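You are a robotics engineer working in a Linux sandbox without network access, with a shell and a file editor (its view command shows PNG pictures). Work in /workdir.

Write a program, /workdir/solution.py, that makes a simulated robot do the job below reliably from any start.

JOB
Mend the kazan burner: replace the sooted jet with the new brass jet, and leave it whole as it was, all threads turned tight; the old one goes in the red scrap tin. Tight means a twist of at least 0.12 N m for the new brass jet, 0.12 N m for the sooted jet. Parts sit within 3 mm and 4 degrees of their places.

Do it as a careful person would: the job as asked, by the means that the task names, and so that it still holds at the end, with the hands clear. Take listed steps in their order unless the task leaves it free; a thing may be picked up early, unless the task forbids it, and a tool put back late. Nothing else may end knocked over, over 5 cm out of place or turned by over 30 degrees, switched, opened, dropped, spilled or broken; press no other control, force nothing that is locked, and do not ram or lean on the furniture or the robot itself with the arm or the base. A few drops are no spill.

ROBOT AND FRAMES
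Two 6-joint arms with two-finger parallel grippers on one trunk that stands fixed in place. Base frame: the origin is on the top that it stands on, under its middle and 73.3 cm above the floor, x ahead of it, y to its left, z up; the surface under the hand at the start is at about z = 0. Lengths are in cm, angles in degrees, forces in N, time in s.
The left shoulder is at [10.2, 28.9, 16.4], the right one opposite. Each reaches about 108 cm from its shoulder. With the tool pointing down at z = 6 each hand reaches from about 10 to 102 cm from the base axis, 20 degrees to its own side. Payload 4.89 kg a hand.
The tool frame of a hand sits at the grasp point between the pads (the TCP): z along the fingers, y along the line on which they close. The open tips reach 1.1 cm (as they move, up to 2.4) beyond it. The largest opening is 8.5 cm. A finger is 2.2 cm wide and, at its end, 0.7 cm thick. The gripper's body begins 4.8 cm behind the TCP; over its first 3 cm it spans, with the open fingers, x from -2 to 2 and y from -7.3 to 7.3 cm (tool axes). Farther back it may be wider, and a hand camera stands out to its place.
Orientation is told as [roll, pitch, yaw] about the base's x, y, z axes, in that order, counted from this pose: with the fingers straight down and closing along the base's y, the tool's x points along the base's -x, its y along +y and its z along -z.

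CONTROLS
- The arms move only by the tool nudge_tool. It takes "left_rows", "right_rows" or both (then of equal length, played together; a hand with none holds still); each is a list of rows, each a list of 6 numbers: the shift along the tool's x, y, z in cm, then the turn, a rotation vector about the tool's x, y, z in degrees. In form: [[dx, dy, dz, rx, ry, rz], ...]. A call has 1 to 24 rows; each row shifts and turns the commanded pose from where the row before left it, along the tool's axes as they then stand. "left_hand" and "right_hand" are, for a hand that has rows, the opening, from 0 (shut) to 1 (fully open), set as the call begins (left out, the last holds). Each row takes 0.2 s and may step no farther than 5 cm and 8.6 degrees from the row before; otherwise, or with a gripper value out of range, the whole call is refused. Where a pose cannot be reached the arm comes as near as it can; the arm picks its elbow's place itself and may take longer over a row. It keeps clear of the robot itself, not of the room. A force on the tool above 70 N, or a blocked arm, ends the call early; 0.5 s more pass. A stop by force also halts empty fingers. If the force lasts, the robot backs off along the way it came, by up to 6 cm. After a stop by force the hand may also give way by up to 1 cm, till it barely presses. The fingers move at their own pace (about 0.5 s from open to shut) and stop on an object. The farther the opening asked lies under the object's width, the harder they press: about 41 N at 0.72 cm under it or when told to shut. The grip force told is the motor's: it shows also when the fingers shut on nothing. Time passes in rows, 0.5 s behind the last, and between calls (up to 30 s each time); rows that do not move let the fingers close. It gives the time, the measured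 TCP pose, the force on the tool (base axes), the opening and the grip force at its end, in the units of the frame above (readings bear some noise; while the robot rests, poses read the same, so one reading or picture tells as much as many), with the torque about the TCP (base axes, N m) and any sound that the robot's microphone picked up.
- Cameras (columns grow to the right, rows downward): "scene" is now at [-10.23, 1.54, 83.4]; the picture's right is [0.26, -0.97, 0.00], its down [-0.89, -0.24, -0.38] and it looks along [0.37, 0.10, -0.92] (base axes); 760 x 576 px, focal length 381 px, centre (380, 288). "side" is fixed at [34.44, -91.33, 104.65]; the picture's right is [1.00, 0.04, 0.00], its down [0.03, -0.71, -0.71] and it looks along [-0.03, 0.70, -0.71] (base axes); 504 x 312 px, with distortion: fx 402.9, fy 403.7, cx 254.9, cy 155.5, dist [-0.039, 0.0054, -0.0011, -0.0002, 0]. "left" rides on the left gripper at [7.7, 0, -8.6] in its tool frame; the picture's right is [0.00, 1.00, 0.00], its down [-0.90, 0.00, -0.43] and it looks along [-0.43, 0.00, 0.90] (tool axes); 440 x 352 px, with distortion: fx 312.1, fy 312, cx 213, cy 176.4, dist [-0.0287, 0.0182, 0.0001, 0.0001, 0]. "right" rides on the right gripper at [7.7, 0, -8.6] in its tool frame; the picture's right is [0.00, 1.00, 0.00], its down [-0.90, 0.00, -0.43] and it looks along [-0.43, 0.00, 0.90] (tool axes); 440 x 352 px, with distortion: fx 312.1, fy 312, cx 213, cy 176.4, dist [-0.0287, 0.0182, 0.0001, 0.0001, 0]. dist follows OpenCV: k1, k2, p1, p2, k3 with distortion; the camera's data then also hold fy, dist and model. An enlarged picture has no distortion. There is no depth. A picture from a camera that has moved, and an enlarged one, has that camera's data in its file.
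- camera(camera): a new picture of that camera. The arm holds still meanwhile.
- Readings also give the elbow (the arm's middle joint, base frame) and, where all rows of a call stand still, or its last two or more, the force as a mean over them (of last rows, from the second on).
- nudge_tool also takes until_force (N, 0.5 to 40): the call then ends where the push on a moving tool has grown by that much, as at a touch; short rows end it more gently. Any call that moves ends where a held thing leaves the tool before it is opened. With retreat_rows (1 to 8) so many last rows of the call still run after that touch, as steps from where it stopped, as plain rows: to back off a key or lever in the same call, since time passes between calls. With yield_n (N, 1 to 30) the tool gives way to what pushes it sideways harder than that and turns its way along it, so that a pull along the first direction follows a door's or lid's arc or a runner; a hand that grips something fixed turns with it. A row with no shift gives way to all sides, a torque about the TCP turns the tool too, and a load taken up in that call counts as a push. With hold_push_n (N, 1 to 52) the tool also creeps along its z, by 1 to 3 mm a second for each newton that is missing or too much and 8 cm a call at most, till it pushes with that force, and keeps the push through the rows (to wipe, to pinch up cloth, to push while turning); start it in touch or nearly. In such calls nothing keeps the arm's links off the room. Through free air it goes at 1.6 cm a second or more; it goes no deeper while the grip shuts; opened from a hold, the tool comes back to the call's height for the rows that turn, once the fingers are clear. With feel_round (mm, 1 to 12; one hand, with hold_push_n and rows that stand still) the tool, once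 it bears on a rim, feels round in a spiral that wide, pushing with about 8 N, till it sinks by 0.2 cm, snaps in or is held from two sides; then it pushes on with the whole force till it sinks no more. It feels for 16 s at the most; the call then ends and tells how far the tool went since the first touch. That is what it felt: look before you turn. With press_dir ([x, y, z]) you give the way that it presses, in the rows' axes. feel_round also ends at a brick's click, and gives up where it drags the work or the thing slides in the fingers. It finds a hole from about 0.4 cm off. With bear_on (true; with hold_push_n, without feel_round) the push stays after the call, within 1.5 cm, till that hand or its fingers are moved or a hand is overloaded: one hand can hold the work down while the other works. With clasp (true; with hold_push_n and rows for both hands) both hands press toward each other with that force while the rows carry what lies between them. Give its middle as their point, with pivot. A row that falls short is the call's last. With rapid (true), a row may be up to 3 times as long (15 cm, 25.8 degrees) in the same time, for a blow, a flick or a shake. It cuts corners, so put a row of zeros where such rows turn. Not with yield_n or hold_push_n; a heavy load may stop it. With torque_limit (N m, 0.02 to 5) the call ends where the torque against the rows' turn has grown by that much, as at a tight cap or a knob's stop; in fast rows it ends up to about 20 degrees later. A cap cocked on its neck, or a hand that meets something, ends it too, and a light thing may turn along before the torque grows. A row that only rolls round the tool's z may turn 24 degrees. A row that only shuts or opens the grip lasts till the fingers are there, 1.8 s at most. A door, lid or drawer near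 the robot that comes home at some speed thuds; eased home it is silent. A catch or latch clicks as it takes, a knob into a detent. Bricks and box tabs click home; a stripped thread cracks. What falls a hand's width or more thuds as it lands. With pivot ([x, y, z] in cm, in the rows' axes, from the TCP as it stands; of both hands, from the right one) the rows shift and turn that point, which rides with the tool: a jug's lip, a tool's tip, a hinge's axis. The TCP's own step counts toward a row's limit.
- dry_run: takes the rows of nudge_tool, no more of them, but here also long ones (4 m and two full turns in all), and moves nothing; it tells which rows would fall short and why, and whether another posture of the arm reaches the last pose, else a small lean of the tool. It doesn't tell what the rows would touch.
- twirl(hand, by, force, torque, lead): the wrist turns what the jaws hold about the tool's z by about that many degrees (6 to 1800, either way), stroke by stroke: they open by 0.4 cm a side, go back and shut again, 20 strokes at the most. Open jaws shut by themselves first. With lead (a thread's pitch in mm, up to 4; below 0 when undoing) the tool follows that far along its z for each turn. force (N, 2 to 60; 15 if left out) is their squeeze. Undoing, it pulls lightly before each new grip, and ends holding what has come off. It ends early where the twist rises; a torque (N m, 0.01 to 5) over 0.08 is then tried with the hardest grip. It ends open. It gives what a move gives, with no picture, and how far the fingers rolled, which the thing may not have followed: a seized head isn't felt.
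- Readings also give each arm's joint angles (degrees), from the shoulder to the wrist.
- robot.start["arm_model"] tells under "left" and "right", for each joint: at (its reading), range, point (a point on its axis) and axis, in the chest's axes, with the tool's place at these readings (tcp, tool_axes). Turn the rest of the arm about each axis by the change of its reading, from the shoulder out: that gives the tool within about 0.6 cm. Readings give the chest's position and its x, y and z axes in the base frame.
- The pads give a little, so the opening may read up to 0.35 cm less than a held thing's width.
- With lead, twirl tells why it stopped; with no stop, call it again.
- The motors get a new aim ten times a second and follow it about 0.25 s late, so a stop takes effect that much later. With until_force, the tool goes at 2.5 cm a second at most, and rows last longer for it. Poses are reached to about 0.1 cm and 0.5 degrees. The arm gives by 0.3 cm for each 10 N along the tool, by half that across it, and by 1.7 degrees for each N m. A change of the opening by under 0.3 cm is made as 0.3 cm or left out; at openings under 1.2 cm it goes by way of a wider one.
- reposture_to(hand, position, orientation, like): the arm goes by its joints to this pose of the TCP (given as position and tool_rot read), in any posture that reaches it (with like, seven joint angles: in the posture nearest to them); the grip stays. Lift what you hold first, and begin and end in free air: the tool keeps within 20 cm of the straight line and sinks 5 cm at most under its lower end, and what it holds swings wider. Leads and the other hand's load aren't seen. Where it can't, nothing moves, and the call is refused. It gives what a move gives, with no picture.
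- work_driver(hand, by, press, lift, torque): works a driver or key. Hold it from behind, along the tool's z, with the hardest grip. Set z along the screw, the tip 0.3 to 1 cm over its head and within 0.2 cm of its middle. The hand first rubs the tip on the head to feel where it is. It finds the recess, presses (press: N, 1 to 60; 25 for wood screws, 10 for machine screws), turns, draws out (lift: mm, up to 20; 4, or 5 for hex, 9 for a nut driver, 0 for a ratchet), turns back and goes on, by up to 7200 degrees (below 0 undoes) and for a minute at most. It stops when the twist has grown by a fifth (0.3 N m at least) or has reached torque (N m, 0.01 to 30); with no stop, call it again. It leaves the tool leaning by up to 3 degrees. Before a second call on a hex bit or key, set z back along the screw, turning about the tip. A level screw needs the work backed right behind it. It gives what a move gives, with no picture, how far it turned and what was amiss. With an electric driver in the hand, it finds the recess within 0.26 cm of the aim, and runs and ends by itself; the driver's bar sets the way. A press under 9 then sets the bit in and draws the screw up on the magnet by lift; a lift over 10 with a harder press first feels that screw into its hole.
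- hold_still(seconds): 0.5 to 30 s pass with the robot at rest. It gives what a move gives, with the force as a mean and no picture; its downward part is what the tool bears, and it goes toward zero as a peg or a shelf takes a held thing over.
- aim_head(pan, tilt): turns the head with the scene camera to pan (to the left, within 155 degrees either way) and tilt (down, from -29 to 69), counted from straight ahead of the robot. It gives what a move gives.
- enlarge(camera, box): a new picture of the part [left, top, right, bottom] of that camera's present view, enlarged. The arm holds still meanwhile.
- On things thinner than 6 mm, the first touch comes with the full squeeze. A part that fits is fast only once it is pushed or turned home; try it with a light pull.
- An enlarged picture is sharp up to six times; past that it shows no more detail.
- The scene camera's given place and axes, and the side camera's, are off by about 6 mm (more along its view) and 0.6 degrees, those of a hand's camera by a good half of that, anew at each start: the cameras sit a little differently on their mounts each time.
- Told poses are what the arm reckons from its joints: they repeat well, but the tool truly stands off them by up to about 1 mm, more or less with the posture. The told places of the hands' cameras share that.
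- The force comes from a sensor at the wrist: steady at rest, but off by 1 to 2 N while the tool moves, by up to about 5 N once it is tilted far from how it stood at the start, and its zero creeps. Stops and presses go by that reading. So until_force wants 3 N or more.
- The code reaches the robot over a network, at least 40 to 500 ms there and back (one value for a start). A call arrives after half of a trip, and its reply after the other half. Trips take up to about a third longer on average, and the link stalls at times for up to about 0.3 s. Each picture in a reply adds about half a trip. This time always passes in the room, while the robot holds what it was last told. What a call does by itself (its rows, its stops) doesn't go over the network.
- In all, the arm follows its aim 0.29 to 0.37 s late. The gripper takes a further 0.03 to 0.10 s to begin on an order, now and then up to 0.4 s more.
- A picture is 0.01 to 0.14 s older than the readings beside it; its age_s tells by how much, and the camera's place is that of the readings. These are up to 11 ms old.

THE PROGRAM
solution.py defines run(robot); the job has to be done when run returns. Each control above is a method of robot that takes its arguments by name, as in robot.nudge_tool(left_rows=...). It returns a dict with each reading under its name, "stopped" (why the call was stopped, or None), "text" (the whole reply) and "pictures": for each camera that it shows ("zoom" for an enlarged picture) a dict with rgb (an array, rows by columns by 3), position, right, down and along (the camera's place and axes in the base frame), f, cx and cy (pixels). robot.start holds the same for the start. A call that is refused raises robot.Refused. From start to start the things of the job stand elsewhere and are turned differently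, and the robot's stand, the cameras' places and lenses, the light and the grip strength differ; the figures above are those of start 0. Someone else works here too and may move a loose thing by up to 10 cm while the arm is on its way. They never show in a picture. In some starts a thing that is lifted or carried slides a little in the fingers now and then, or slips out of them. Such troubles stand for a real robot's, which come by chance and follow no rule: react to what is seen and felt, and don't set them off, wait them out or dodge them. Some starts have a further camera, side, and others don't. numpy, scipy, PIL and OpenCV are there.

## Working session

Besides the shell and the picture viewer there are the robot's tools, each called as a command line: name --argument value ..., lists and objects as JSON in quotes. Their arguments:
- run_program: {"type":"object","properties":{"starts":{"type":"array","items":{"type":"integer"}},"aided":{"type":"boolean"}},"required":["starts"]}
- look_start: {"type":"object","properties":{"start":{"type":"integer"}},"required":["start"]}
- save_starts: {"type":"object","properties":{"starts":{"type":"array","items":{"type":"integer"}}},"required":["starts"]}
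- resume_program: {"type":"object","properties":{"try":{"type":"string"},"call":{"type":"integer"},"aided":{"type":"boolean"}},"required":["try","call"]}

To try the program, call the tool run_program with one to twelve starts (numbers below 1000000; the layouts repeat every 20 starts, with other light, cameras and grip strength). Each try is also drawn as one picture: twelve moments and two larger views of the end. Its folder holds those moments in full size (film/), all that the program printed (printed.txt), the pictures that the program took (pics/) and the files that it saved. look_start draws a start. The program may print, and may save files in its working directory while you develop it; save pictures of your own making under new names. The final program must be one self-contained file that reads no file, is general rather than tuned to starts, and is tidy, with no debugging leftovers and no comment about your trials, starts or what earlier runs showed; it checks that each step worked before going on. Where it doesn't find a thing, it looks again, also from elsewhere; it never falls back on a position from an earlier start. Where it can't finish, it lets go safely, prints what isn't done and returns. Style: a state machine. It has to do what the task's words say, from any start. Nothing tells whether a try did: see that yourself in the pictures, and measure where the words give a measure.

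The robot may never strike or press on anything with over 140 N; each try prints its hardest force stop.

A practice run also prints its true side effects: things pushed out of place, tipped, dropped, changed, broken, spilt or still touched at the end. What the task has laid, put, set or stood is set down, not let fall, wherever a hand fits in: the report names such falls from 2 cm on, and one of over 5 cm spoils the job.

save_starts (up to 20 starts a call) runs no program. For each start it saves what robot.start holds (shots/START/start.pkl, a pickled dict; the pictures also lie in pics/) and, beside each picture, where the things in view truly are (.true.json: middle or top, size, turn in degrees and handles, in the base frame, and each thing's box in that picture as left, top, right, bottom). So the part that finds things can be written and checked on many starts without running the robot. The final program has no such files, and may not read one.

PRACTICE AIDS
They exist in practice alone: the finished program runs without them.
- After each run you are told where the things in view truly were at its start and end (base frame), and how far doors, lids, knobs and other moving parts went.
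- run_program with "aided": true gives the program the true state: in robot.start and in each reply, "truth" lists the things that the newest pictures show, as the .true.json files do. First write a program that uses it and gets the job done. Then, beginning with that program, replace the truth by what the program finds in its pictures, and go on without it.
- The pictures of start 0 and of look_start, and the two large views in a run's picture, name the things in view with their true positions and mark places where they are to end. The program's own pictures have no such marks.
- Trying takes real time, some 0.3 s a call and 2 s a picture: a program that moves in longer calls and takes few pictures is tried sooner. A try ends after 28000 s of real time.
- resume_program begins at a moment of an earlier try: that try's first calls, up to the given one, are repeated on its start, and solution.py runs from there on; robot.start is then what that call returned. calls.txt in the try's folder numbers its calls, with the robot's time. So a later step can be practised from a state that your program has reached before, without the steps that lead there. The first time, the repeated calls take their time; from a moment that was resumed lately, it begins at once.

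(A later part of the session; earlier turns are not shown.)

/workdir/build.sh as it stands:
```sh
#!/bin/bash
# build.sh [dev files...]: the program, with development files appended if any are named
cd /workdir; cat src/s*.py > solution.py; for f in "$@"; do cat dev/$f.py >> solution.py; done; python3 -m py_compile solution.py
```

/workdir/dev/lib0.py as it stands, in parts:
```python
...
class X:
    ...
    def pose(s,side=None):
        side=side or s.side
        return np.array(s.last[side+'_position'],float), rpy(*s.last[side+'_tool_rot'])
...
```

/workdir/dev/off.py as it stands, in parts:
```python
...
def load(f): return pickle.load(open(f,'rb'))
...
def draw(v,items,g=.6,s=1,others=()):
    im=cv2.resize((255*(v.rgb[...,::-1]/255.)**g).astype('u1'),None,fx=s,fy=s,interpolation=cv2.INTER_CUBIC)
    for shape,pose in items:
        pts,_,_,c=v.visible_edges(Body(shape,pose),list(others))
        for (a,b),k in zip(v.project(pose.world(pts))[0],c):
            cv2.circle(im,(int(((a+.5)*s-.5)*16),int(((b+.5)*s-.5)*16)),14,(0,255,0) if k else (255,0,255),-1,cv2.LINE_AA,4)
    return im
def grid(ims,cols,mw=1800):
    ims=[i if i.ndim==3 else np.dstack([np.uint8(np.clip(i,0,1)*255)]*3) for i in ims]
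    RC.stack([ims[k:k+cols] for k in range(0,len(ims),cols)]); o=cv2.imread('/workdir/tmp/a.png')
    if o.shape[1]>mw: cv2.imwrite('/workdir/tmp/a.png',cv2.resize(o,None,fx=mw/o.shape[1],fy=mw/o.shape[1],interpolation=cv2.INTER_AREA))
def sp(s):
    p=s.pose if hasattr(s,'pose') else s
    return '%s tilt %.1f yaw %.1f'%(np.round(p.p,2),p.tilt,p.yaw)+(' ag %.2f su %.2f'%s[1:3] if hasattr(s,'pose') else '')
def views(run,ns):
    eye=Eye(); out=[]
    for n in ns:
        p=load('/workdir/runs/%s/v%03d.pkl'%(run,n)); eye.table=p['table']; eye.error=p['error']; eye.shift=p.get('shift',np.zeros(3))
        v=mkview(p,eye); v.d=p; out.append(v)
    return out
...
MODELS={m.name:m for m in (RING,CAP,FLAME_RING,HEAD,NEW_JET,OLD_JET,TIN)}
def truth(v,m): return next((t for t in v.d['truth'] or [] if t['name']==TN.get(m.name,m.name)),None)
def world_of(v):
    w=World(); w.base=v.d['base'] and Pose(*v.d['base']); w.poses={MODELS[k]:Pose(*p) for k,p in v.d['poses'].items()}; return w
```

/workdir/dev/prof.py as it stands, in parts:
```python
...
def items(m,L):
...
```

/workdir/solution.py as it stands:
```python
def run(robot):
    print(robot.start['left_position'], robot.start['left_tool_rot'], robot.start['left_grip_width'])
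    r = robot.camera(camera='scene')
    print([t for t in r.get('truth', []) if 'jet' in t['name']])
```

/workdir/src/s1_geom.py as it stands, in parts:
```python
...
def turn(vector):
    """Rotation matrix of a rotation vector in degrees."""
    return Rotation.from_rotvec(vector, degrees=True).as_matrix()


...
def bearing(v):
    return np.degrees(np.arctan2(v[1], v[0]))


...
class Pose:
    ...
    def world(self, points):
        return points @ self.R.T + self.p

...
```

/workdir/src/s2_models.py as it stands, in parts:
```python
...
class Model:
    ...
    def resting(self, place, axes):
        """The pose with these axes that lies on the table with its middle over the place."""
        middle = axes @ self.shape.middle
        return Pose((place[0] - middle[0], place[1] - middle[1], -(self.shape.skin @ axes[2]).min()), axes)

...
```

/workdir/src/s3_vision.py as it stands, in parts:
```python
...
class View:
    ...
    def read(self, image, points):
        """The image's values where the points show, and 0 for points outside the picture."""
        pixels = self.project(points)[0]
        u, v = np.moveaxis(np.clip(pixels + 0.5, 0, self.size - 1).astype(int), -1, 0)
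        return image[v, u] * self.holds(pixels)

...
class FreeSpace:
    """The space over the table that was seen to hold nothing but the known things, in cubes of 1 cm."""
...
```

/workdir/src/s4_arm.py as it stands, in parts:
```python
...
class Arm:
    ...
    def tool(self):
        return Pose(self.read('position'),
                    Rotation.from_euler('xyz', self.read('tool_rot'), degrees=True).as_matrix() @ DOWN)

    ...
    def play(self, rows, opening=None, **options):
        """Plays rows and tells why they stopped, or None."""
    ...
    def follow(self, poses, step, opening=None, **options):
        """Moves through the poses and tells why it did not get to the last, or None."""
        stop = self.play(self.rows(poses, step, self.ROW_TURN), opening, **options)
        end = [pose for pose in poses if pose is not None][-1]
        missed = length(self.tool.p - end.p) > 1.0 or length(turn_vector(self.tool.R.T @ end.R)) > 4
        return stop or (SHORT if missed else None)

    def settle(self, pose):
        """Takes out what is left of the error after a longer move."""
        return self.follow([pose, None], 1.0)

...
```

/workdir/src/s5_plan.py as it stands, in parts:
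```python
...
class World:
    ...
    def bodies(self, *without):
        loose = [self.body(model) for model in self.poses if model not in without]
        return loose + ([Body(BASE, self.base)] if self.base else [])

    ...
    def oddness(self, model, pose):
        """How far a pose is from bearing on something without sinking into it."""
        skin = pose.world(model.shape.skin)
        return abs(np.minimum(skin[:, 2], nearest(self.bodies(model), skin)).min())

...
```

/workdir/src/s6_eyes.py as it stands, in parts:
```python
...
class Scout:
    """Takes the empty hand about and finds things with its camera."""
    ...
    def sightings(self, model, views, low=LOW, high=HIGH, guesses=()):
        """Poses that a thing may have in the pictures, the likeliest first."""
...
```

resume_program --try "025_start2" --call 112 --aided true

```text
start 2: the program ran to its end; ended at 188 s after 1 calls; force stops 0; side effects: none; picture: runs/029_start2/film.png
truly, at the start (base frame, cm): burner head middle [37.0, 15.0, 6.9], turned -90.0 degrees; brass flame ring middle [37.0, 15.0, 10.9], turned -90.0 degrees; flame cap middle [37.0, 15.0, 11.8], turned -90.0 degrees; kazan support ring middle [37.0, 15.0, 13.5], turned -90.0 degrees; new brass jet middle [27.5, -3.7, 1.2], turned 153.0 degrees; gorelka scrap top [29.0, -15.0, 0.4], turned -90.0 degrees; leaflet middle [65.1, 1.1, 13.3], turned -93.0 degrees
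truly, at the end (base frame, cm): burner head middle [37.0, 15.0, 6.9], turned -90.0 degrees; brass flame ring middle [37.0, 15.0, 10.9], turned -90.0 degrees; flame cap middle [37.0, 15.0, 11.8], turned -90.0 degrees; kazan support ring middle [37.0, 15.0, 13.5], turned -90.0 degrees; new brass jet middle [18.2, -0.8, 1.2], turned -135.0 degrees; gorelka scrap top [29.0, -15.0, 0.4], turned -90.0 degrees; red scrap tin middle [29.0, -15.0, 1.3], turned -90.0 degrees
[15.57, 1.79, 30.49] [-0.2, -44.9, -44.6] 4.08
[{'name': 'new brass jet', 'centre': [18.2, -0.8, 1.2], 'size': [2.4, 2.4, 3.0], 'yaw': -135.0, 'tilt': 90, 'foot_top_z': [-0.3, 2.6]}]
```

```bash
cd /workdir && cat > dev/t3.py <<'E'
exec(open('dev/off.py').read())
run=sys.argv[1]; m=MODELS[sys.argv[2]]; ns=[int(a) for a in sys.argv[3:]]
vs=views(run,ns); w=world_of(vs[-1]); 
fs=FreeSpace.__new__(FreeSpace); vars(fs).update(load('runs/%s/free.pkl'%run)); w.free=fs
t=truth(vs[-1],m); print(t); c=np.array(t['centre'])
sc=Scout.__new__(Scout); sc.world=w
size=m.shape.radius
found=sc.sightings(m,vs,c-size-3,c+size+3)
for s in found: print(sp(s),'odd %.2f'%w.oddness(m,s.pose),np.round(s.pose.world(m.shape.middle)-c,2))
grid([draw(x,[(m.shape,s.pose)],others=w.bodies(m)) for s in found[:2] for x in vs]+[x.share[m.colour] for x in vs],4)
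E
python3 dev/t3.py 025_start2 "new brass jet" 27 28
```

```text
{'name': 'new brass jet', 'centre': [27.0, -8.2, 1.2], 'size': [2.4, 2.4, 3.0], 'yaw': -52.0, 'tilt': 90, 'foot_top_z': [-0.5, 2.9]}
[27.41 -7.97  0.33] tilt 11.1 yaw -122.4 ag 0.65 su 0.59 odd 0.10 [0.14 0.35 0.6 ]
[27.27 -8.11  0.04] tilt 11.7 yaw -121.0 ag 0.62 su 0.59 odd 0.20 [0.41 0.36 0.31]
[28.1  -7.46  0.74] tilt 69.5 yaw -151.2 ag 0.76 su 0.58 odd 0.37 [-0.09 -0.01  0.06]
[27.47 -7.9   0.37] tilt 15.3 yaw -105.3 ag 0.64 su 0.55 odd 0.06 [0.08 0.37 0.62]
[26.77 -9.4   1.  ] tilt 82.9 yaw 76.2 ag 0.62 su 0.46 odd 0.18 [ 0.17  0.24 -0.02]
[26.96 -7.8   2.25] tilt 165.3 yaw -128.8 ag 0.63 su 0.53 odd 0.75 [ 0.29  0.23 -0.4 ]
[27.52 -7.76  2.06] tilt 162.4 yaw -49.4 ag 0.64 su 0.59 odd 0.92 [ 0.21  0.1  -0.57]
[26.97 -8.27 -0.44] tilt 27.6 yaw -154.3 ag 0.47 su 0.50 odd 0.99 [ 0.6   0.22 -0.31]
```

```bash
cd /workdir && cat >> dev/t3.py <<'E'
oth=w.bodies(m)
for a in range(0,360,45):
    t0=time.time(); s=fit(m,m.resting(c+[.3,.3,0],turn(a*Z)@turn(90*Y)),vs,oth,0.7,level=True); s2=fit(m,s.pose,vs,oth,0.25); print(a,sp(s),round(bearing(s.pose.axis)),'|',sp(s2),round(time.time()-t0,2))
E
python3 dev/t3.py 025_start2 "new brass jet" 27 28 | tail -8
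```

```text
0 [25.92 -7.83  1.19] tilt 90.0 yaw -0.7 ag 0.51 su 0.46 -1 | [25.81 -7.64  1.77] tilt 98.7 yaw -6.3 ag 0.52 su 0.40 0.08
45 [26.39 -9.15  1.19] tilt 90.0 yaw 54.1 ag 0.51 su 0.41 54 | [26.55 -9.31  1.4 ] tilt 94.1 yaw 60.6 ag 0.59 su 0.48 0.09
90 [26.71 -9.38  1.19] tilt 90.0 yaw 71.8 ag 0.64 su 0.43 72 | [26.74 -9.4   1.06] tilt 85.3 yaw 72.6 ag 0.64 su 0.45 0.1
135 [28.59 -9.28  1.19] tilt 90.0 yaw 138.0 ag 0.49 su 0.59 138 | [28.61 -9.17  1.29] tilt 83.8 yaw 141.6 ag 0.46 su 0.56 0.1
180 [28.94 -7.52  1.19] tilt 90.0 yaw -172.9 ag 0.52 su 0.52 -173 | [28.96 -7.53  1.38] tilt 95.4 yaw -173.6 ag 0.53 su 0.45 0.09
225 [28.11 -7.3   1.19] tilt 90.0 yaw -141.3 ag 0.81 su 0.70 -141 | [28.12 -7.31  1.17] tilt 91.0 yaw -141.3 ag 0.81 su 0.72 0.1
270 [27.17 -6.41  1.19] tilt 90.0 yaw -89.8 ag 0.30 su 0.30 -90 | [27.21 -6.55  1.48] tilt 103.1 yaw -91.0 ag 0.44 su 0.42 0.09
315 [26.76 -7.09  1.19] tilt 90.0 yaw -51.9 ag 0.41 su 0.49 -52 | [26.72 -7.06  1.38] tilt 88.8 yaw -52.0 ag 0.48 su 0.52 0.09
```

View /workdir/tmp/a.png

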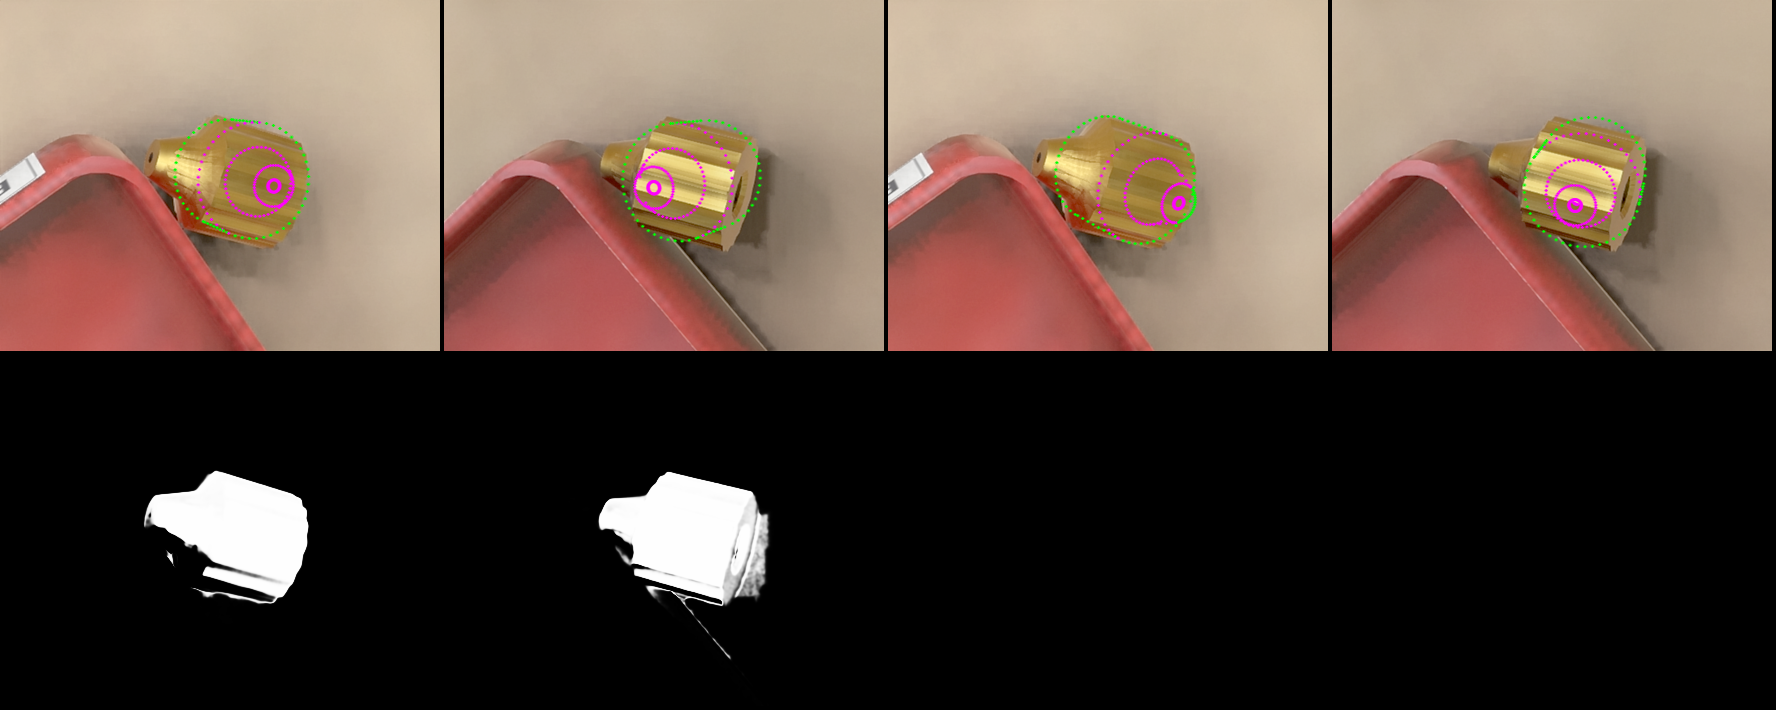

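```bash
cd /workdir && grep -n -A9 "plan        new brass jet  its seat" runs/025_start4/log.txt | cut -c1-200; T=$(grep "carry       new brass jet  its seat" runs/025_start4/log.txt | awk '{print $1}'); awk -v t=$T '$2>t-8 && $2<t+14' runs/025_start4/calls.txt; grep -n -B1 -A4 -E "plan .* its seat" runs/025_start4/log.txt | grep -E "carry|stop" | cut -c1-150
```

```text
67:  484 plan        new brass jet  its seat  cpu1.5 lean 0 pick (61.93 24.06 2.78) l0.0 s-10 place (36.97 4.97 4.60) t0.0 y-160 
68-  496 grasp       new brass jet  its seat  cpu0.0  w 2.32 z 2.83
69-  506 carry       new brass jet  its seat  cpu0.2  w 2.32 z 9.56
70-        stop touched (36.93 4.96 7.81) l0.2 s-10 w 2.32 F [ 0.  -0.6  0.8] Tz 0.02 
71-  509 set_down    new brass jet  its seat  cpu0.0  
72-        twirl {'by': 500, 'lead': 1.25, 'force': 20, 'torque': 0.25} ->  500.0 (36.98 4.94 7.62) l0.5 s-30 3.53
73-  552 start_thread new brass jet  its seat  cpu0.0  
74-        seen v31-32 new brass jet True (36.98 4.96 4.79) t0.1 y-160 ag 0.69 su 0.47 err (0.04 -0.04 -0.20) true t0 
75-  560 locate      new brass jet  its seat  cpu0.3  
76-        twirl {'by': 1500, 'lead': 1.25, 'force': 20, 'torque': 0.25} -> the twist at the wrist rose to the torque asked fo 503.0 (37.01 4.97 7.44) l0.3 s-131 3.61
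221 502.3 s nudge_tool
222 505.1 s nudge_tool
223 506.4 s nudge_tool
224 508.6 s nudge_tool
225 510.4 s nudge_tool
69-  506 carry       new brass jet  its seat  cpu0.2  w 2.32 z 9.56
70-        stop touched (36.93 4.96 7.81) l0.2 s-10 w 2.32 F [ 0.  -0.6  0.8] Tz 0.02 
85-  656 carry       burner head    its seat  cpu0.3  w 3.88 z 15.05
86-        stop touched (37.05 8.58 10.69) l0.2 s-0 w 3.88 F [ 0.4 -0.8 -1.2] Tz 0.02 
94-  706 carry       flame ring     its seat  cpu0.2  w 0.80 z 15.44
95-        stop touched (32.50 3.85 13.37) l0.1 s-76 w 0.8 F [ 0.6  0.  -1.3] Tz 0.02 
103-  758 carry       flame cap      its seat  cpu0.4  w 3.91 z 15.42
104-        stop touched (37.00 8.36 13.55) l0.1 s-1 w 3.91 F [ 0.1  0.2 -2.5] Tz 0.0 
114-  812 carry       support ring   its seat  cpu0.3  w 5.40 z 17.15
115-        stop touched (43.37 4.92 14.82) l0.1 s-90 w 5.4 F [-0.1 -0.3 -4.7] Tz 0.01 
```

```bash
cd /workdir && cat > dev/x_feel.py <<'E'
def run(robot):
    robot.start.setdefault('pictures', {})
    arm = Arm(robot, 'left')
    home = arm.tool
    def s(): return '%s F%s w%.2f' % (np.round(arm.tool.p - home.p * [1, 1, 0], 2), arm.read('ft_force'), arm.opening)
    for d in [(0, 0), (0.2, 0), (0, 0.3), (-0.3, 0.25), (0.5, 0), (0, -0.7), (0,0)]:
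        top = home + [d[0], d[1], -0.3]
        arm.follow([top, None], 1.0); arm.settle(top)
        st = arm.follow([top + -2.2 * Z], 0.25, until_force=4)
        print(d, st, s())
        t = arm.reading['time_s']
        st = arm.play([[0.0] * 6] * 2, hold_push_n=6, feel_round=6)
        print('   feel', s(), 'dt %.1f' % (arm.reading['time_s'] - t), arm.reading['stopped'], {k: v for k, v in arm.reading.items() if not k.startswith(('left', 'right', 'chest')) and k not in ('text', 'pictures', 'truth', 'stopped', 'time_s')})
        st = arm.follow([arm.tool + (9.3 - arm.tool.p[2]) * Z], 0.3, until_force=5)
        print('   up', st, s())
E
./build.sh x_feel; grep -c "arm_model" runs/025_start4/solution.py
```

```text
1
```

resume_program --try "025_start4" --call 223 --aided true

```text
start 4: the program ran to its end; ended at 605 s after 35 calls; force stops 0; side effects: gorelka jet is still touched; picture: runs/030_start4/film.png
truly, at the start (base frame, cm): burner head middle [37.0, 5.0, 6.9], turned -90.0 degrees; brass flame ring middle [37.0, 5.0, 10.9], turned -90.0 degrees; flame cap middle [37.0, 5.0, 11.8], turned -90.0 degrees; kazan support ring middle [37.0, 5.0, 13.5], turned -90.0 degrees; new brass jet middle [39.5, -9.8, 1.2], turned 104.0 degrees; gorelka scrap top [20.4, -7.9, 0.4], turned -86.0 degrees; leaflet middle [63.5, -15.4, 13.3], turned -97.0 degrees
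truly, at the end (base frame, cm): burner head middle [42.0, 34.0, 3.9], turned -91.0 degrees; brass flame ring middle [36.1, -20.0, 0.9], turned -93.0 degrees; flame cap middle [62.0, 45.9, 0.7], turned -90.0 degrees; kazan support ring middle [6.1, -21.9, 1.7], turned -90.0 degrees; new brass jet middle [37.0, 5.0, 6.5], turned -142.0 degrees; sooted jet middle [20.4, -8.0, 1.9], turned -61.0 degrees; gorelka scrap top [20.4, -7.9, 0.4], turned -86.0 degrees; red scrap tin middle [20.4, -7.9, 1.3], turned -86.0 degrees; leaflet middle [63.5, -15.4, 13.3], turned -97.0 degrees
[0.  0.2 0.9] w2.32
(0, 0.3) touched [-0.02  0.29  8.3 ] F[ 0.  -1.3  0.3] w2.32
   feel [0.   0.03 7.85] F[-1.  -0.7  0.4] w2.32 dt 6.8 stopped in row 2 (left hand): it sank and bears again, or is held from two sides; the commanded pose is now the measured one {'the left tool went since the first touch': [-0.01, -0.18, -0.4], 'stopped in row 2 (left hand)': 'it sank and bears again, or is held from two sides; the commanded pose is now the measured one'}
   up touched [0.   0.03 7.85] F[-0.6  0.2 -0.3] w2.32
(-0.3, 0.25) touched [-0.28  0.18  8.41] F[0.1 0.  0.4] w2.32
   feel [-0.09  0.06  7.92] F[-0.4  0.4  0.5] w2.32 dt 6.5 stopped in row 2 (left hand): it sank and bears again, or is held from two sides; the commanded pose is now the measured one {'the left tool went since the first touch': [0.21, -0.13, -0.49], 'stopped in row 2 (left hand)': 'it sank and bears again, or is held from two sides; the commanded pose is now the measured one'}
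   up touched [-0.1   0.06  7.92] F[-0.4 -0.4 -0.5] w2.32
(0.5, 0) touched [0.5  0.01 8.46] F[ 0.2 -0.1  1.1] w2.32
   feel [-0.01  0.04  7.92] F[ 0.2 -0.4  0.5] w2.32 dt 9.2 stopped in row 2 (left hand): it sank and bears again, or is held from two sides; the commanded pose is now the measured one {'the left tool went since the first touch': [-0.52, 0.02, -0.52], 'stopped in row 2 (left hand)': 'it sank and bears again, or is held from two sides; the commanded pose is now the measured one'}
   up touched [-0.01  0.03  7.93] F[ 0.1  0.1 -0.4] w2.32
(0, -0.7) touched [-0.03 -0.73  8.46] F[ 0.  -0.4  0.7] w2.32
   feel [-0.02  0.02  7.94] F[ 0.2 -0.3  0.9] w2.32 dt 18.2 stopped in row 2 (left hand): it sank and bears again, or is held from two sides; the commanded pose is now the measured one {'the left tool went since the first touch': [0.01, 0.76, -0.52], 'stopped in row 2 (left hand)': 'it sank and bears again, or is held from two sides; the commanded pose is now the measured one'}
   up touched [-0.02  0.02  7.94] F[-0.1  0.2  0. ] w2.32
(0, 0) touched [0.01 0.02 7.95] F[-0.1 -0.2  0.5] w2.32
   feel [0.   0.02 7.94] F[ 0.8 -0.3  0.3] w2.32 dt 4.8 stopped in row 2 (left hand): it sank and bears again, or is held from two sides; the commanded pose is now the measured one {'the left tool went since the first touch': [-0.02, 0.01, 0.0], 'stopped in row 2 (left hand)': 'it sank and bears again, or is held from two sides; the commanded pose is now the measured one'}
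   up touched [0.   0.02 7.95] F[-0.1 -0.2 -0.6] w2.32
```

```bash
cd /workdir && for p in "burner head   " "flame ring    " "flame cap     " "support ring  "; do T=$(grep "carry       $p its seat" runs/025_start4/log.txt | awk '{print $1}'); awk -v t=$T -v p="$p" '$2>t-1 && $2<t+1 {print p, $0}' runs/025_start4/calls.txt; done
cat > dev/x_feel.py <<'E'
def run(robot):
    arm = Arm(robot, 'left')
    home = arm.tool
    def s(): return '%s F%s w%.2f' % (np.round(arm.tool.p - home.p * [1, 1, 0], 2), arm.read('ft_force'), arm.opening)
    out = []
    for d in [(0, 0), (0.3, 0), (0, 0.45), (0.5, 0), (-0.6, 0.3), (0, -0.8)]:
        top = home + [d[0], d[1], 0]
        arm.follow([top, None], 1.0); arm.settle(top)
        st = arm.follow([top + -5.5 * Z], 0.3, until_force=8)
        out.append('%s %s %s' % (d, st, s()))
        t = arm.reading['time_s']
        st = arm.play([[0.0] * 6] * 2, hold_push_n=8, feel_round=7)
        out.append('   feel %s dt %.1f %s' % (s(), arm.reading['time_s'] - t, (arm.reading['stopped'] or '')[30:80]))
        st = arm.follow([arm.tool + (home.p[2] - arm.tool.p[2]) * Z], 0.8)
        if st: out.append('   up %s %s' % (st, s())); break
    print(*out, sep='\n')
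E
./build.sh x_feel
```

```text
burner head    270 656.2 s nudge_tool
flame ring     298 705.6 s nudge_tool
flame cap      326 758.0 s nudge_tool
support ring   357 811.9 s nudge_tool
```

resume_program --try "025_start4" --call 270 --aided true

```text
start 4: the program ran to its end; ended at 771 s after 30 calls; force stops 0; side effects: gorelka head is still touched; picture: runs/031_start4/film.png
truly, at the start (base frame, cm): burner head middle [37.0, 5.0, 6.9], turned -90.0 degrees; brass flame ring middle [37.0, 5.0, 10.9], turned -90.0 degrees; flame cap middle [37.0, 5.0, 11.8], turned -90.0 degrees; kazan support ring middle [37.0, 5.0, 13.5], turned -90.0 degrees; new brass jet middle [39.5, -9.8, 1.2], turned 104.0 degrees; gorelka scrap top [20.4, -7.9, 0.4], turned -86.0 degrees; leaflet middle [63.5, -15.4, 13.3], turned -97.0 degrees
truly, at the end (base frame, cm): burner head middle [37.0, 4.8, 11.3], turned -90.0 degrees; brass flame ring middle [36.1, -20.0, 0.9], turned -93.0 degrees; flame cap middle [62.0, 45.9, 0.7], turned -90.0 degrees; kazan support ring middle [6.1, -21.9, 1.7], turned -90.0 degrees; new brass jet middle [37.0, 5.0, 6.1], turned -142.0 degrees; sooted jet middle [20.4, -8.0, 1.9], turned -61.0 degrees; gorelka scrap top [20.4, -7.9, 0.4], turned -86.0 degrees; red scrap tin middle [20.4, -7.9, 1.3], turned -86.0 degrees; leaflet middle [63.5, -15.4, 13.3], turned -97.0 degrees
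(0, 0) touched [1.000e-02 2.000e-02 1.065e+01] F[-0.1 -0.3 -1.1] w3.88
   feel [ 0.    0.   10.59] F[-2.7  3.8  6.4] w3.88 dt 17.5 
(0.3, 0) touched [ 0.18 -0.05 10.77] F[-2.8 -0.9 -0.2] w3.88
   feel [-0.34  0.35 10.57] F[ -0.1 -15.1   5.4] w3.88 dt 17.4 
(0, 0.45) touched [-1.000e-02  3.200e-01  1.157e+01] F[ 0.5 -2.4 -1.9] w3.88
   feel [ 0.02  0.1  10.68] F[ 0.  -0.5 -1.8] w3.88 dt 3.2 it sank and bears again, or is held from two sides
(0.5, 0) touched [ 0.36 -0.02 11.35] F[-3.2 -0.7 -3.9] w3.88
   feel [-0.47  0.09 10.6 ] F[-1.3  1.3  7.8] w3.88 dt 18.1 
(-0.6, 0.3) touched [-0.56  0.35 12.41] F[ 0.1 -0.7 -1.9] w3.88
   feel [-0.25  0.11 10.61] F[ 0.9 -0.7 -1.7] w3.88 dt 5.2 it sank and bears again, or is held from two sides
(0, -0.8) touched [ 0.   -0.7  11.89] F[ 0.2  0.6 -2.5] w3.88
   feel [-0.03 -0.33 10.87] F[ 0.3 -0.3 -2.1] w3.88 dt 3.8 it sank and bears again, or is held from two sides
```

resume_program --try "025_start4" --call 298 --aided true

```text
start 4: the program ran to its end; ended at 851 s after 30 calls; force stops 0; side effects: gorelka crown is still touched; picture: runs/032_start4/film.png
truly, at the start (base frame, cm): burner head middle [37.0, 5.0, 6.9], turned -90.0 degrees; brass flame ring middle [37.0, 5.0, 10.9], turned -90.0 degrees; flame cap middle [37.0, 5.0, 11.8], turned -90.0 degrees; kazan support ring middle [37.0, 5.0, 13.5], turned -90.0 degrees; new brass jet middle [39.5, -9.8, 1.2], turned 104.0 degrees; gorelka scrap top [20.4, -7.9, 0.4], turned -86.0 degrees; leaflet middle [63.5, -15.4, 13.3], turned -97.0 degrees
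truly, at the end (base frame, cm): burner head middle [37.0, 4.9, 6.9], turned -80.0 degrees; brass flame ring middle [37.6, 4.2, 13.2], turned -83.0 degrees; flame cap middle [62.0, 45.9, 0.7], turned -90.0 degrees; kazan support ring middle [6.1, -21.9, 1.7], turned -90.0 degrees; sooted jet middle [20.4, -8.0, 1.9], turned -61.0 degrees; gorelka scrap top [20.4, -7.9, 0.4], turned -86.0 degrees; red scrap tin middle [20.4, -7.9, 1.3], turned -86.0 degrees; leaflet middle [63.5, -15.4, 13.3], turned -97.0 degrees
(0, 0) touched [-0.07  0.05 13.37] F[ 0.2 -0.5 -1.2] w0.80
   feel [-0.42 -0.4  13.13] F[4.8 0.2 1.8] w0.80 dt 17.5 
(0.3, 0) touched [ 0.25 -0.05 13.48] F[-1.2  0.5 -2.1] w0.76
   feel [ 0.    0.29 13.23] F[-7.7 -0.3  6.9] w0.76 dt 17.4 
(0, 0.45) touched [-0.08  0.34 13.26] F[ 0.1 -2.8 -1.3] w0.76
   feel [-0.13  0.1  13.16] F[-2.  -2.3  8.4] w0.76 dt 17.5 
(0.5, 0) touched [ 4.900e-01 -1.000e-02  1.338e+01] F[-0.2  0.2  0.4] w0.80
   feel [-0.31  0.   13.17] F[ 0.7 -0.7  5.2] w0.72 dt 17.4 
(-0.6, 0.3) touched [-0.5   0.27 13.3 ] F[ 2.   0.2 -1.6] w0.72
   feel [-0.58  0.67 13.22] F[-1.4 -6.3  6.8] w0.72 dt 17.5 
(0, -0.8) touched [ 0.03 -0.84 13.73] F[ 0.3 -0.2 -2.2] w0.72
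   feel [ 0.54 -1.05 13.24] F[-2.1  4.1  5.9] w0.72 dt 17.5
```

resume_program --try "025_start4" --call 326 --aided true

```text
start 4: the program ran to its end; ended at 884 s after 30 calls; force stops 0; side effects: gorelka cap is still touched; picture: runs/033_start4/film.png
truly, at the start (base frame, cm): burner head middle [37.0, 5.0, 6.9], turned -90.0 degrees; brass flame ring middle [37.0, 5.0, 10.9], turned -90.0 degrees; flame cap middle [37.0, 5.0, 11.8], turned -90.0 degrees; kazan support ring middle [37.0, 5.0, 13.5], turned -90.0 degrees; new brass jet middle [39.5, -9.8, 1.2], turned 104.0 degrees; gorelka scrap top [20.4, -7.9, 0.4], turned -86.0 degrees; leaflet middle [63.5, -15.4, 13.3], turned -97.0 degrees
truly, at the end (base frame, cm): burner head middle [37.0, 5.0, 6.9], turned -95.0 degrees; brass flame ring middle [37.0, 5.1, 10.9], turned -96.0 degrees; flame cap middle [36.5, 4.0, 13.9], turned -89.0 degrees; kazan support ring middle [6.1, -21.9, 1.7], turned -90.0 degrees; new brass jet middle [37.0, 5.0, 6.1], turned -142.0 degrees; sooted jet middle [20.4, -8.0, 1.9], turned -61.0 degrees; gorelka scrap top [20.4, -7.9, 0.4], turned -86.0 degrees; red scrap tin middle [20.4, -7.9, 1.3], turned -86.0 degrees; leaflet middle [63.5, -15.4, 13.3], turned -97.0 degrees
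(0, 0) touched [-0.02  0.08 13.53] F[-0.3  0.1 -2.3] w3.91
   feel [ 0.67  0.19 13.35] F[-4.2  2.6  5.1] w3.91 dt 17.4 
(0.3, 0) touched [ 0.21  0.08 13.35] F[-1.2 -0.6 -3.6] w3.91
   feel [ 0.02  0.28 13.13] F[0.  1.1 5.9] w3.88 dt 17.5 
(0, 0.45) touched [-1.000e-02  3.700e-01  1.311e+01] F[ 0.  -1.3 -1.9] w3.88
   feel [-0.45  0.49 13.  ] F[ 0.6 -8.3  4.7] w3.88 dt 17.5 
(0.5, 0) touched [ 0.52  0.04 13.73] F[-0.9 -0.5 -1.3] w3.88
   feel [ 0.28 -0.04 13.11] F[-0.6 -1.  -1.9] w3.88 dt 4.3 it sank and bears again, or is held from two sides
(-0.6, 0.3) touched [-0.66  0.28 13.76] F[ 0.3 -0.3 -1.9] w3.88
   feel [-0.55  0.5  13.17] F[ 0.9 -1.1 -2.4] w3.88 dt 12.0 it sank and bears again, or is held from two sides
(0, -0.8) touched [-1.00e-02 -7.50e-01  1.41e+01] F[ 0.  -0.3 -2.1] w3.88
   feel [-0.52 -0.99 14.01] F[1.7 0.9 5.7] w3.88 dt 17.4
```

resume_program --try "025_start4" --call 357 --aided true

```text
start 4: the program ran to its end; ended at 890 s after 30 calls; force stops 0; side effects: gorelka ring is still touched; picture: runs/034_start4/film.png
truly, at the start (base frame, cm): burner head middle [37.0, 5.0, 6.9], turned -90.0 degrees; brass flame ring middle [37.0, 5.0, 10.9], turned -90.0 degrees; flame cap middle [37.0, 5.0, 11.8], turned -90.0 degrees; kazan support ring middle [37.0, 5.0, 13.5], turned -90.0 degrees; new brass jet middle [39.5, -9.8, 1.2], turned 104.0 degrees; gorelka scrap top [20.4, -7.9, 0.4], turned -86.0 degrees; leaflet middle [63.5, -15.4, 13.3], turned -97.0 degrees
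truly, at the end (base frame, cm): burner head middle [37.0, 5.0, 6.9], turned -90.0 degrees; brass flame ring middle [37.0, 4.9, 10.9], turned -93.0 degrees; flame cap middle [37.0, 5.1, 11.8], turned -90.0 degrees; kazan support ring middle [37.0, 4.8, 16.1], turned -94.0 degrees; sooted jet middle [20.4, -8.0, 1.9], turned -61.0 degrees; gorelka scrap top [20.4, -7.9, 0.4], turned -86.0 degrees; leaflet middle [63.5, -15.4, 13.3], turned -97.0 degrees; red scrap tin middle [20.4, -7.9, 1.3], turned -86.0 degrees
(0, 0) touched [ 0.02 -0.02 14.8 ] F[-0.1  0.  -4.6] w5.40
   feel [-0.03  0.06 14.8 ] F[ 2.3 -1.3 -4.6] w5.40 dt 5.6 it sank and bears again, or is held from two sides
(0.3, 0) touched [ 0.31 -0.02 15.39] F[-0.4  0.  -5. ] w5.40
   feel [ 0.11 -0.02 14.81] F[-0.2 -0.1 -4.8] w5.40 dt 4.3 it sank and bears again, or is held from two sides
(0, 0.45) touched [-0.1   0.32 15.16] F[-0.9 -0.7 -5.1] w5.40
   feel [ 0.15  0.31 14.82] F[-0.6 -0.9 -5.2] w5.40 dt 10.3 it sank and bears again, or is held from two sides
(0.5, 0) touched [ 0.46 -0.03 15.55] F[-0.5  0.2 -5.3] w5.40
   feel [ 0.05  0.   14.84] F[-0.1  0.2 -5.1] w5.40 dt 5.5 it sank and bears again, or is held from two sides
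(-0.6, 0.3) touched [-0.51  0.21 15.32] F[ 3.  -1.9 -3.9] w5.40
   feel [ 0.21  0.32 14.84] F[-0.9 -0.2 -4.2] w5.40 dt 8.3 it sank and bears again, or is held from two sides
(0, -0.8) touched [-0.04 -0.71 15.37] F[-0.2  0.  -4.9] w5.40
   feel [-0.04 -0.65 14.86] F[-0.5  0.3 -3.7] w5.40 dt 4.8 it sank and bears again, or is held from two sides
```

```bash
cd /workdir && awk '$2>818 && $2<827' runs/025_start9/calls.txt; cat > solution.py <<'E'
def run(robot):
    print(robot.start['left_position'], robot.start['left_grip_width'])
    for k in range(5):
      for w in (0, 4.65, 5.2):
        r = robot.nudge_tool(left_rows=[[0]*6]*2, left_hand=w/8.5)
        print(w, (r['stopped'] or '')[:90], r['left_position'], r['left_ft_force'], r['left_grip_width'], r['left_finger_force'], r.get('stops so far'))
        r = robot.nudge_tool(left_rows=[[0]*6]*2, left_hand=6.85/8.5)
        r = robot.nudge_tool(left_rows=[[0,0,r['left_position'][2]-2.86,0,0,0]]+[[0]*6])
E
```

```text
389 818.4 s nudge_tool
390 820.2 s nudge_tool
391 822.5 s nudge_tool
392 823.5 s nudge_tool
```

resume_program --try "025_start9" --call 391 --aided true

```text
start 9: the program ran to its end; ended at 882 s after 45 calls; force stops 3, the hardest at 70 N; side effects: none; picture: runs/035_start9/film.png
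truly, at the start (base frame, cm): burner head middle [32.0, 10.0, 6.9], turned -90.0 degrees; brass flame ring middle [32.0, 10.0, 10.9], turned -90.0 degrees; flame cap middle [32.0, 10.0, 11.8], turned -90.0 degrees; kazan support ring middle [32.0, 10.0, 13.5], turned -90.0 degrees; new brass jet middle [9.5, -3.7, 1.2], turned 35.0 degrees; sooted jet middle [32.0, 10.0, 6.1], turned -90.0 degrees; gorelka scrap top [22.2, -9.8, 0.4], turned 55.0 degrees; leaflet middle [56.6, -15.7, 13.3], turned -86.0 degrees; red scrap tin middle [22.2, -9.8, 1.3], turned 55.0 degrees
truly, at the end (base frame, cm): burner head middle [32.0, 10.0, 6.9], turned 145.0 degrees; brass flame ring middle [32.0, 10.0, 10.9], turned -89.0 degrees; flame cap middle [32.0, 10.0, 11.8], turned -89.0 degrees; kazan support ring middle [59.8, 51.9, 1.7], turned -90.0 degrees; new brass jet middle [32.0, 10.0, 6.1], turned -167.0 degrees; sooted jet middle [22.2, -9.8, 1.9], turned -89.0 degrees; gorelka scrap top [22.2, -9.8, 0.4], turned 55.0 degrees
[60.01, 45.61, 2.82] 6.83
0 stopped in row 2 (left hand): the force on the tool passed its limit at 70 N (the readings [60.03, 45.63, 2.94] [0.4, 0.8, 0.1] 5.41 40.3 1, the hardest at 70 N
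4.65  [60.02, 45.58, 2.94] [0.1, -2.1, 3.0] 5.41 32.0 1, the hardest at 70 N
5.2  [60.01, 45.58, 2.96] [-0.2, -3.2, 2.3] 5.41 19.4 1, the hardest at 70 N
0  [59.97, 45.59, 2.96] [0.7, -0.4, -0.3] 5.37 40.0 1, the hardest at 70 N
4.65  [60.09, 45.58, 2.95] [0.0, -1.3, 3.6] 5.41 28.5 1, the hardest at 70 N
5.2  [60.08, 45.58, 2.98] [-0.1, -1.1, 2.9] 5.41 19.5 1, the hardest at 70 N
0  [60.06, 45.6, 2.93] [-0.8, -0.5, 6.5] 5.37 40.8 1, the hardest at 70 N
4.65  [60.07, 45.6, 2.93] [-2.1, -1.0, 6.7] 5.41 32.1 1, the hardest at 70 N
5.2  [60.01, 45.61, 2.65] [0.2, -1.4, -0.2] 5.58 19.6 1, the hardest at 70 N
0 stopped in row 1 (left hand): the force on the tool passed its limit at 70 N (the readings [60.01, 45.64, 2.94] [1.0, -0.8, -0.3] 5.41 40.0 2, the hardest at 70 N
4.65 stopped in row 1 (left hand): the force on the tool passed its limit at 70 N (the readings [59.95, 45.62, 2.91] [0.3, 0.4, -0.1] 5.41 28.9 3, the hardest at 70 N
5.2  [59.99, 45.62, 2.91] [-0.4, -1.5, 2.3] 5.41 18.8 3, the hardest at 70 N
0  [59.99, 45.6, 2.92] [0.1, -2.2, -0.4] 5.41 40.8 3, the hardest at 70 N
4.65  [60.0, 45.58, 2.9] [-0.9, -0.9, 2.1] 5.41 28.7 3, the hardest at 70 N
5.2  [59.96, 45.58, 2.9] [-0.6, -1.3, 3.5] 5.41 19.3 3, the hardest at 70 N
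```

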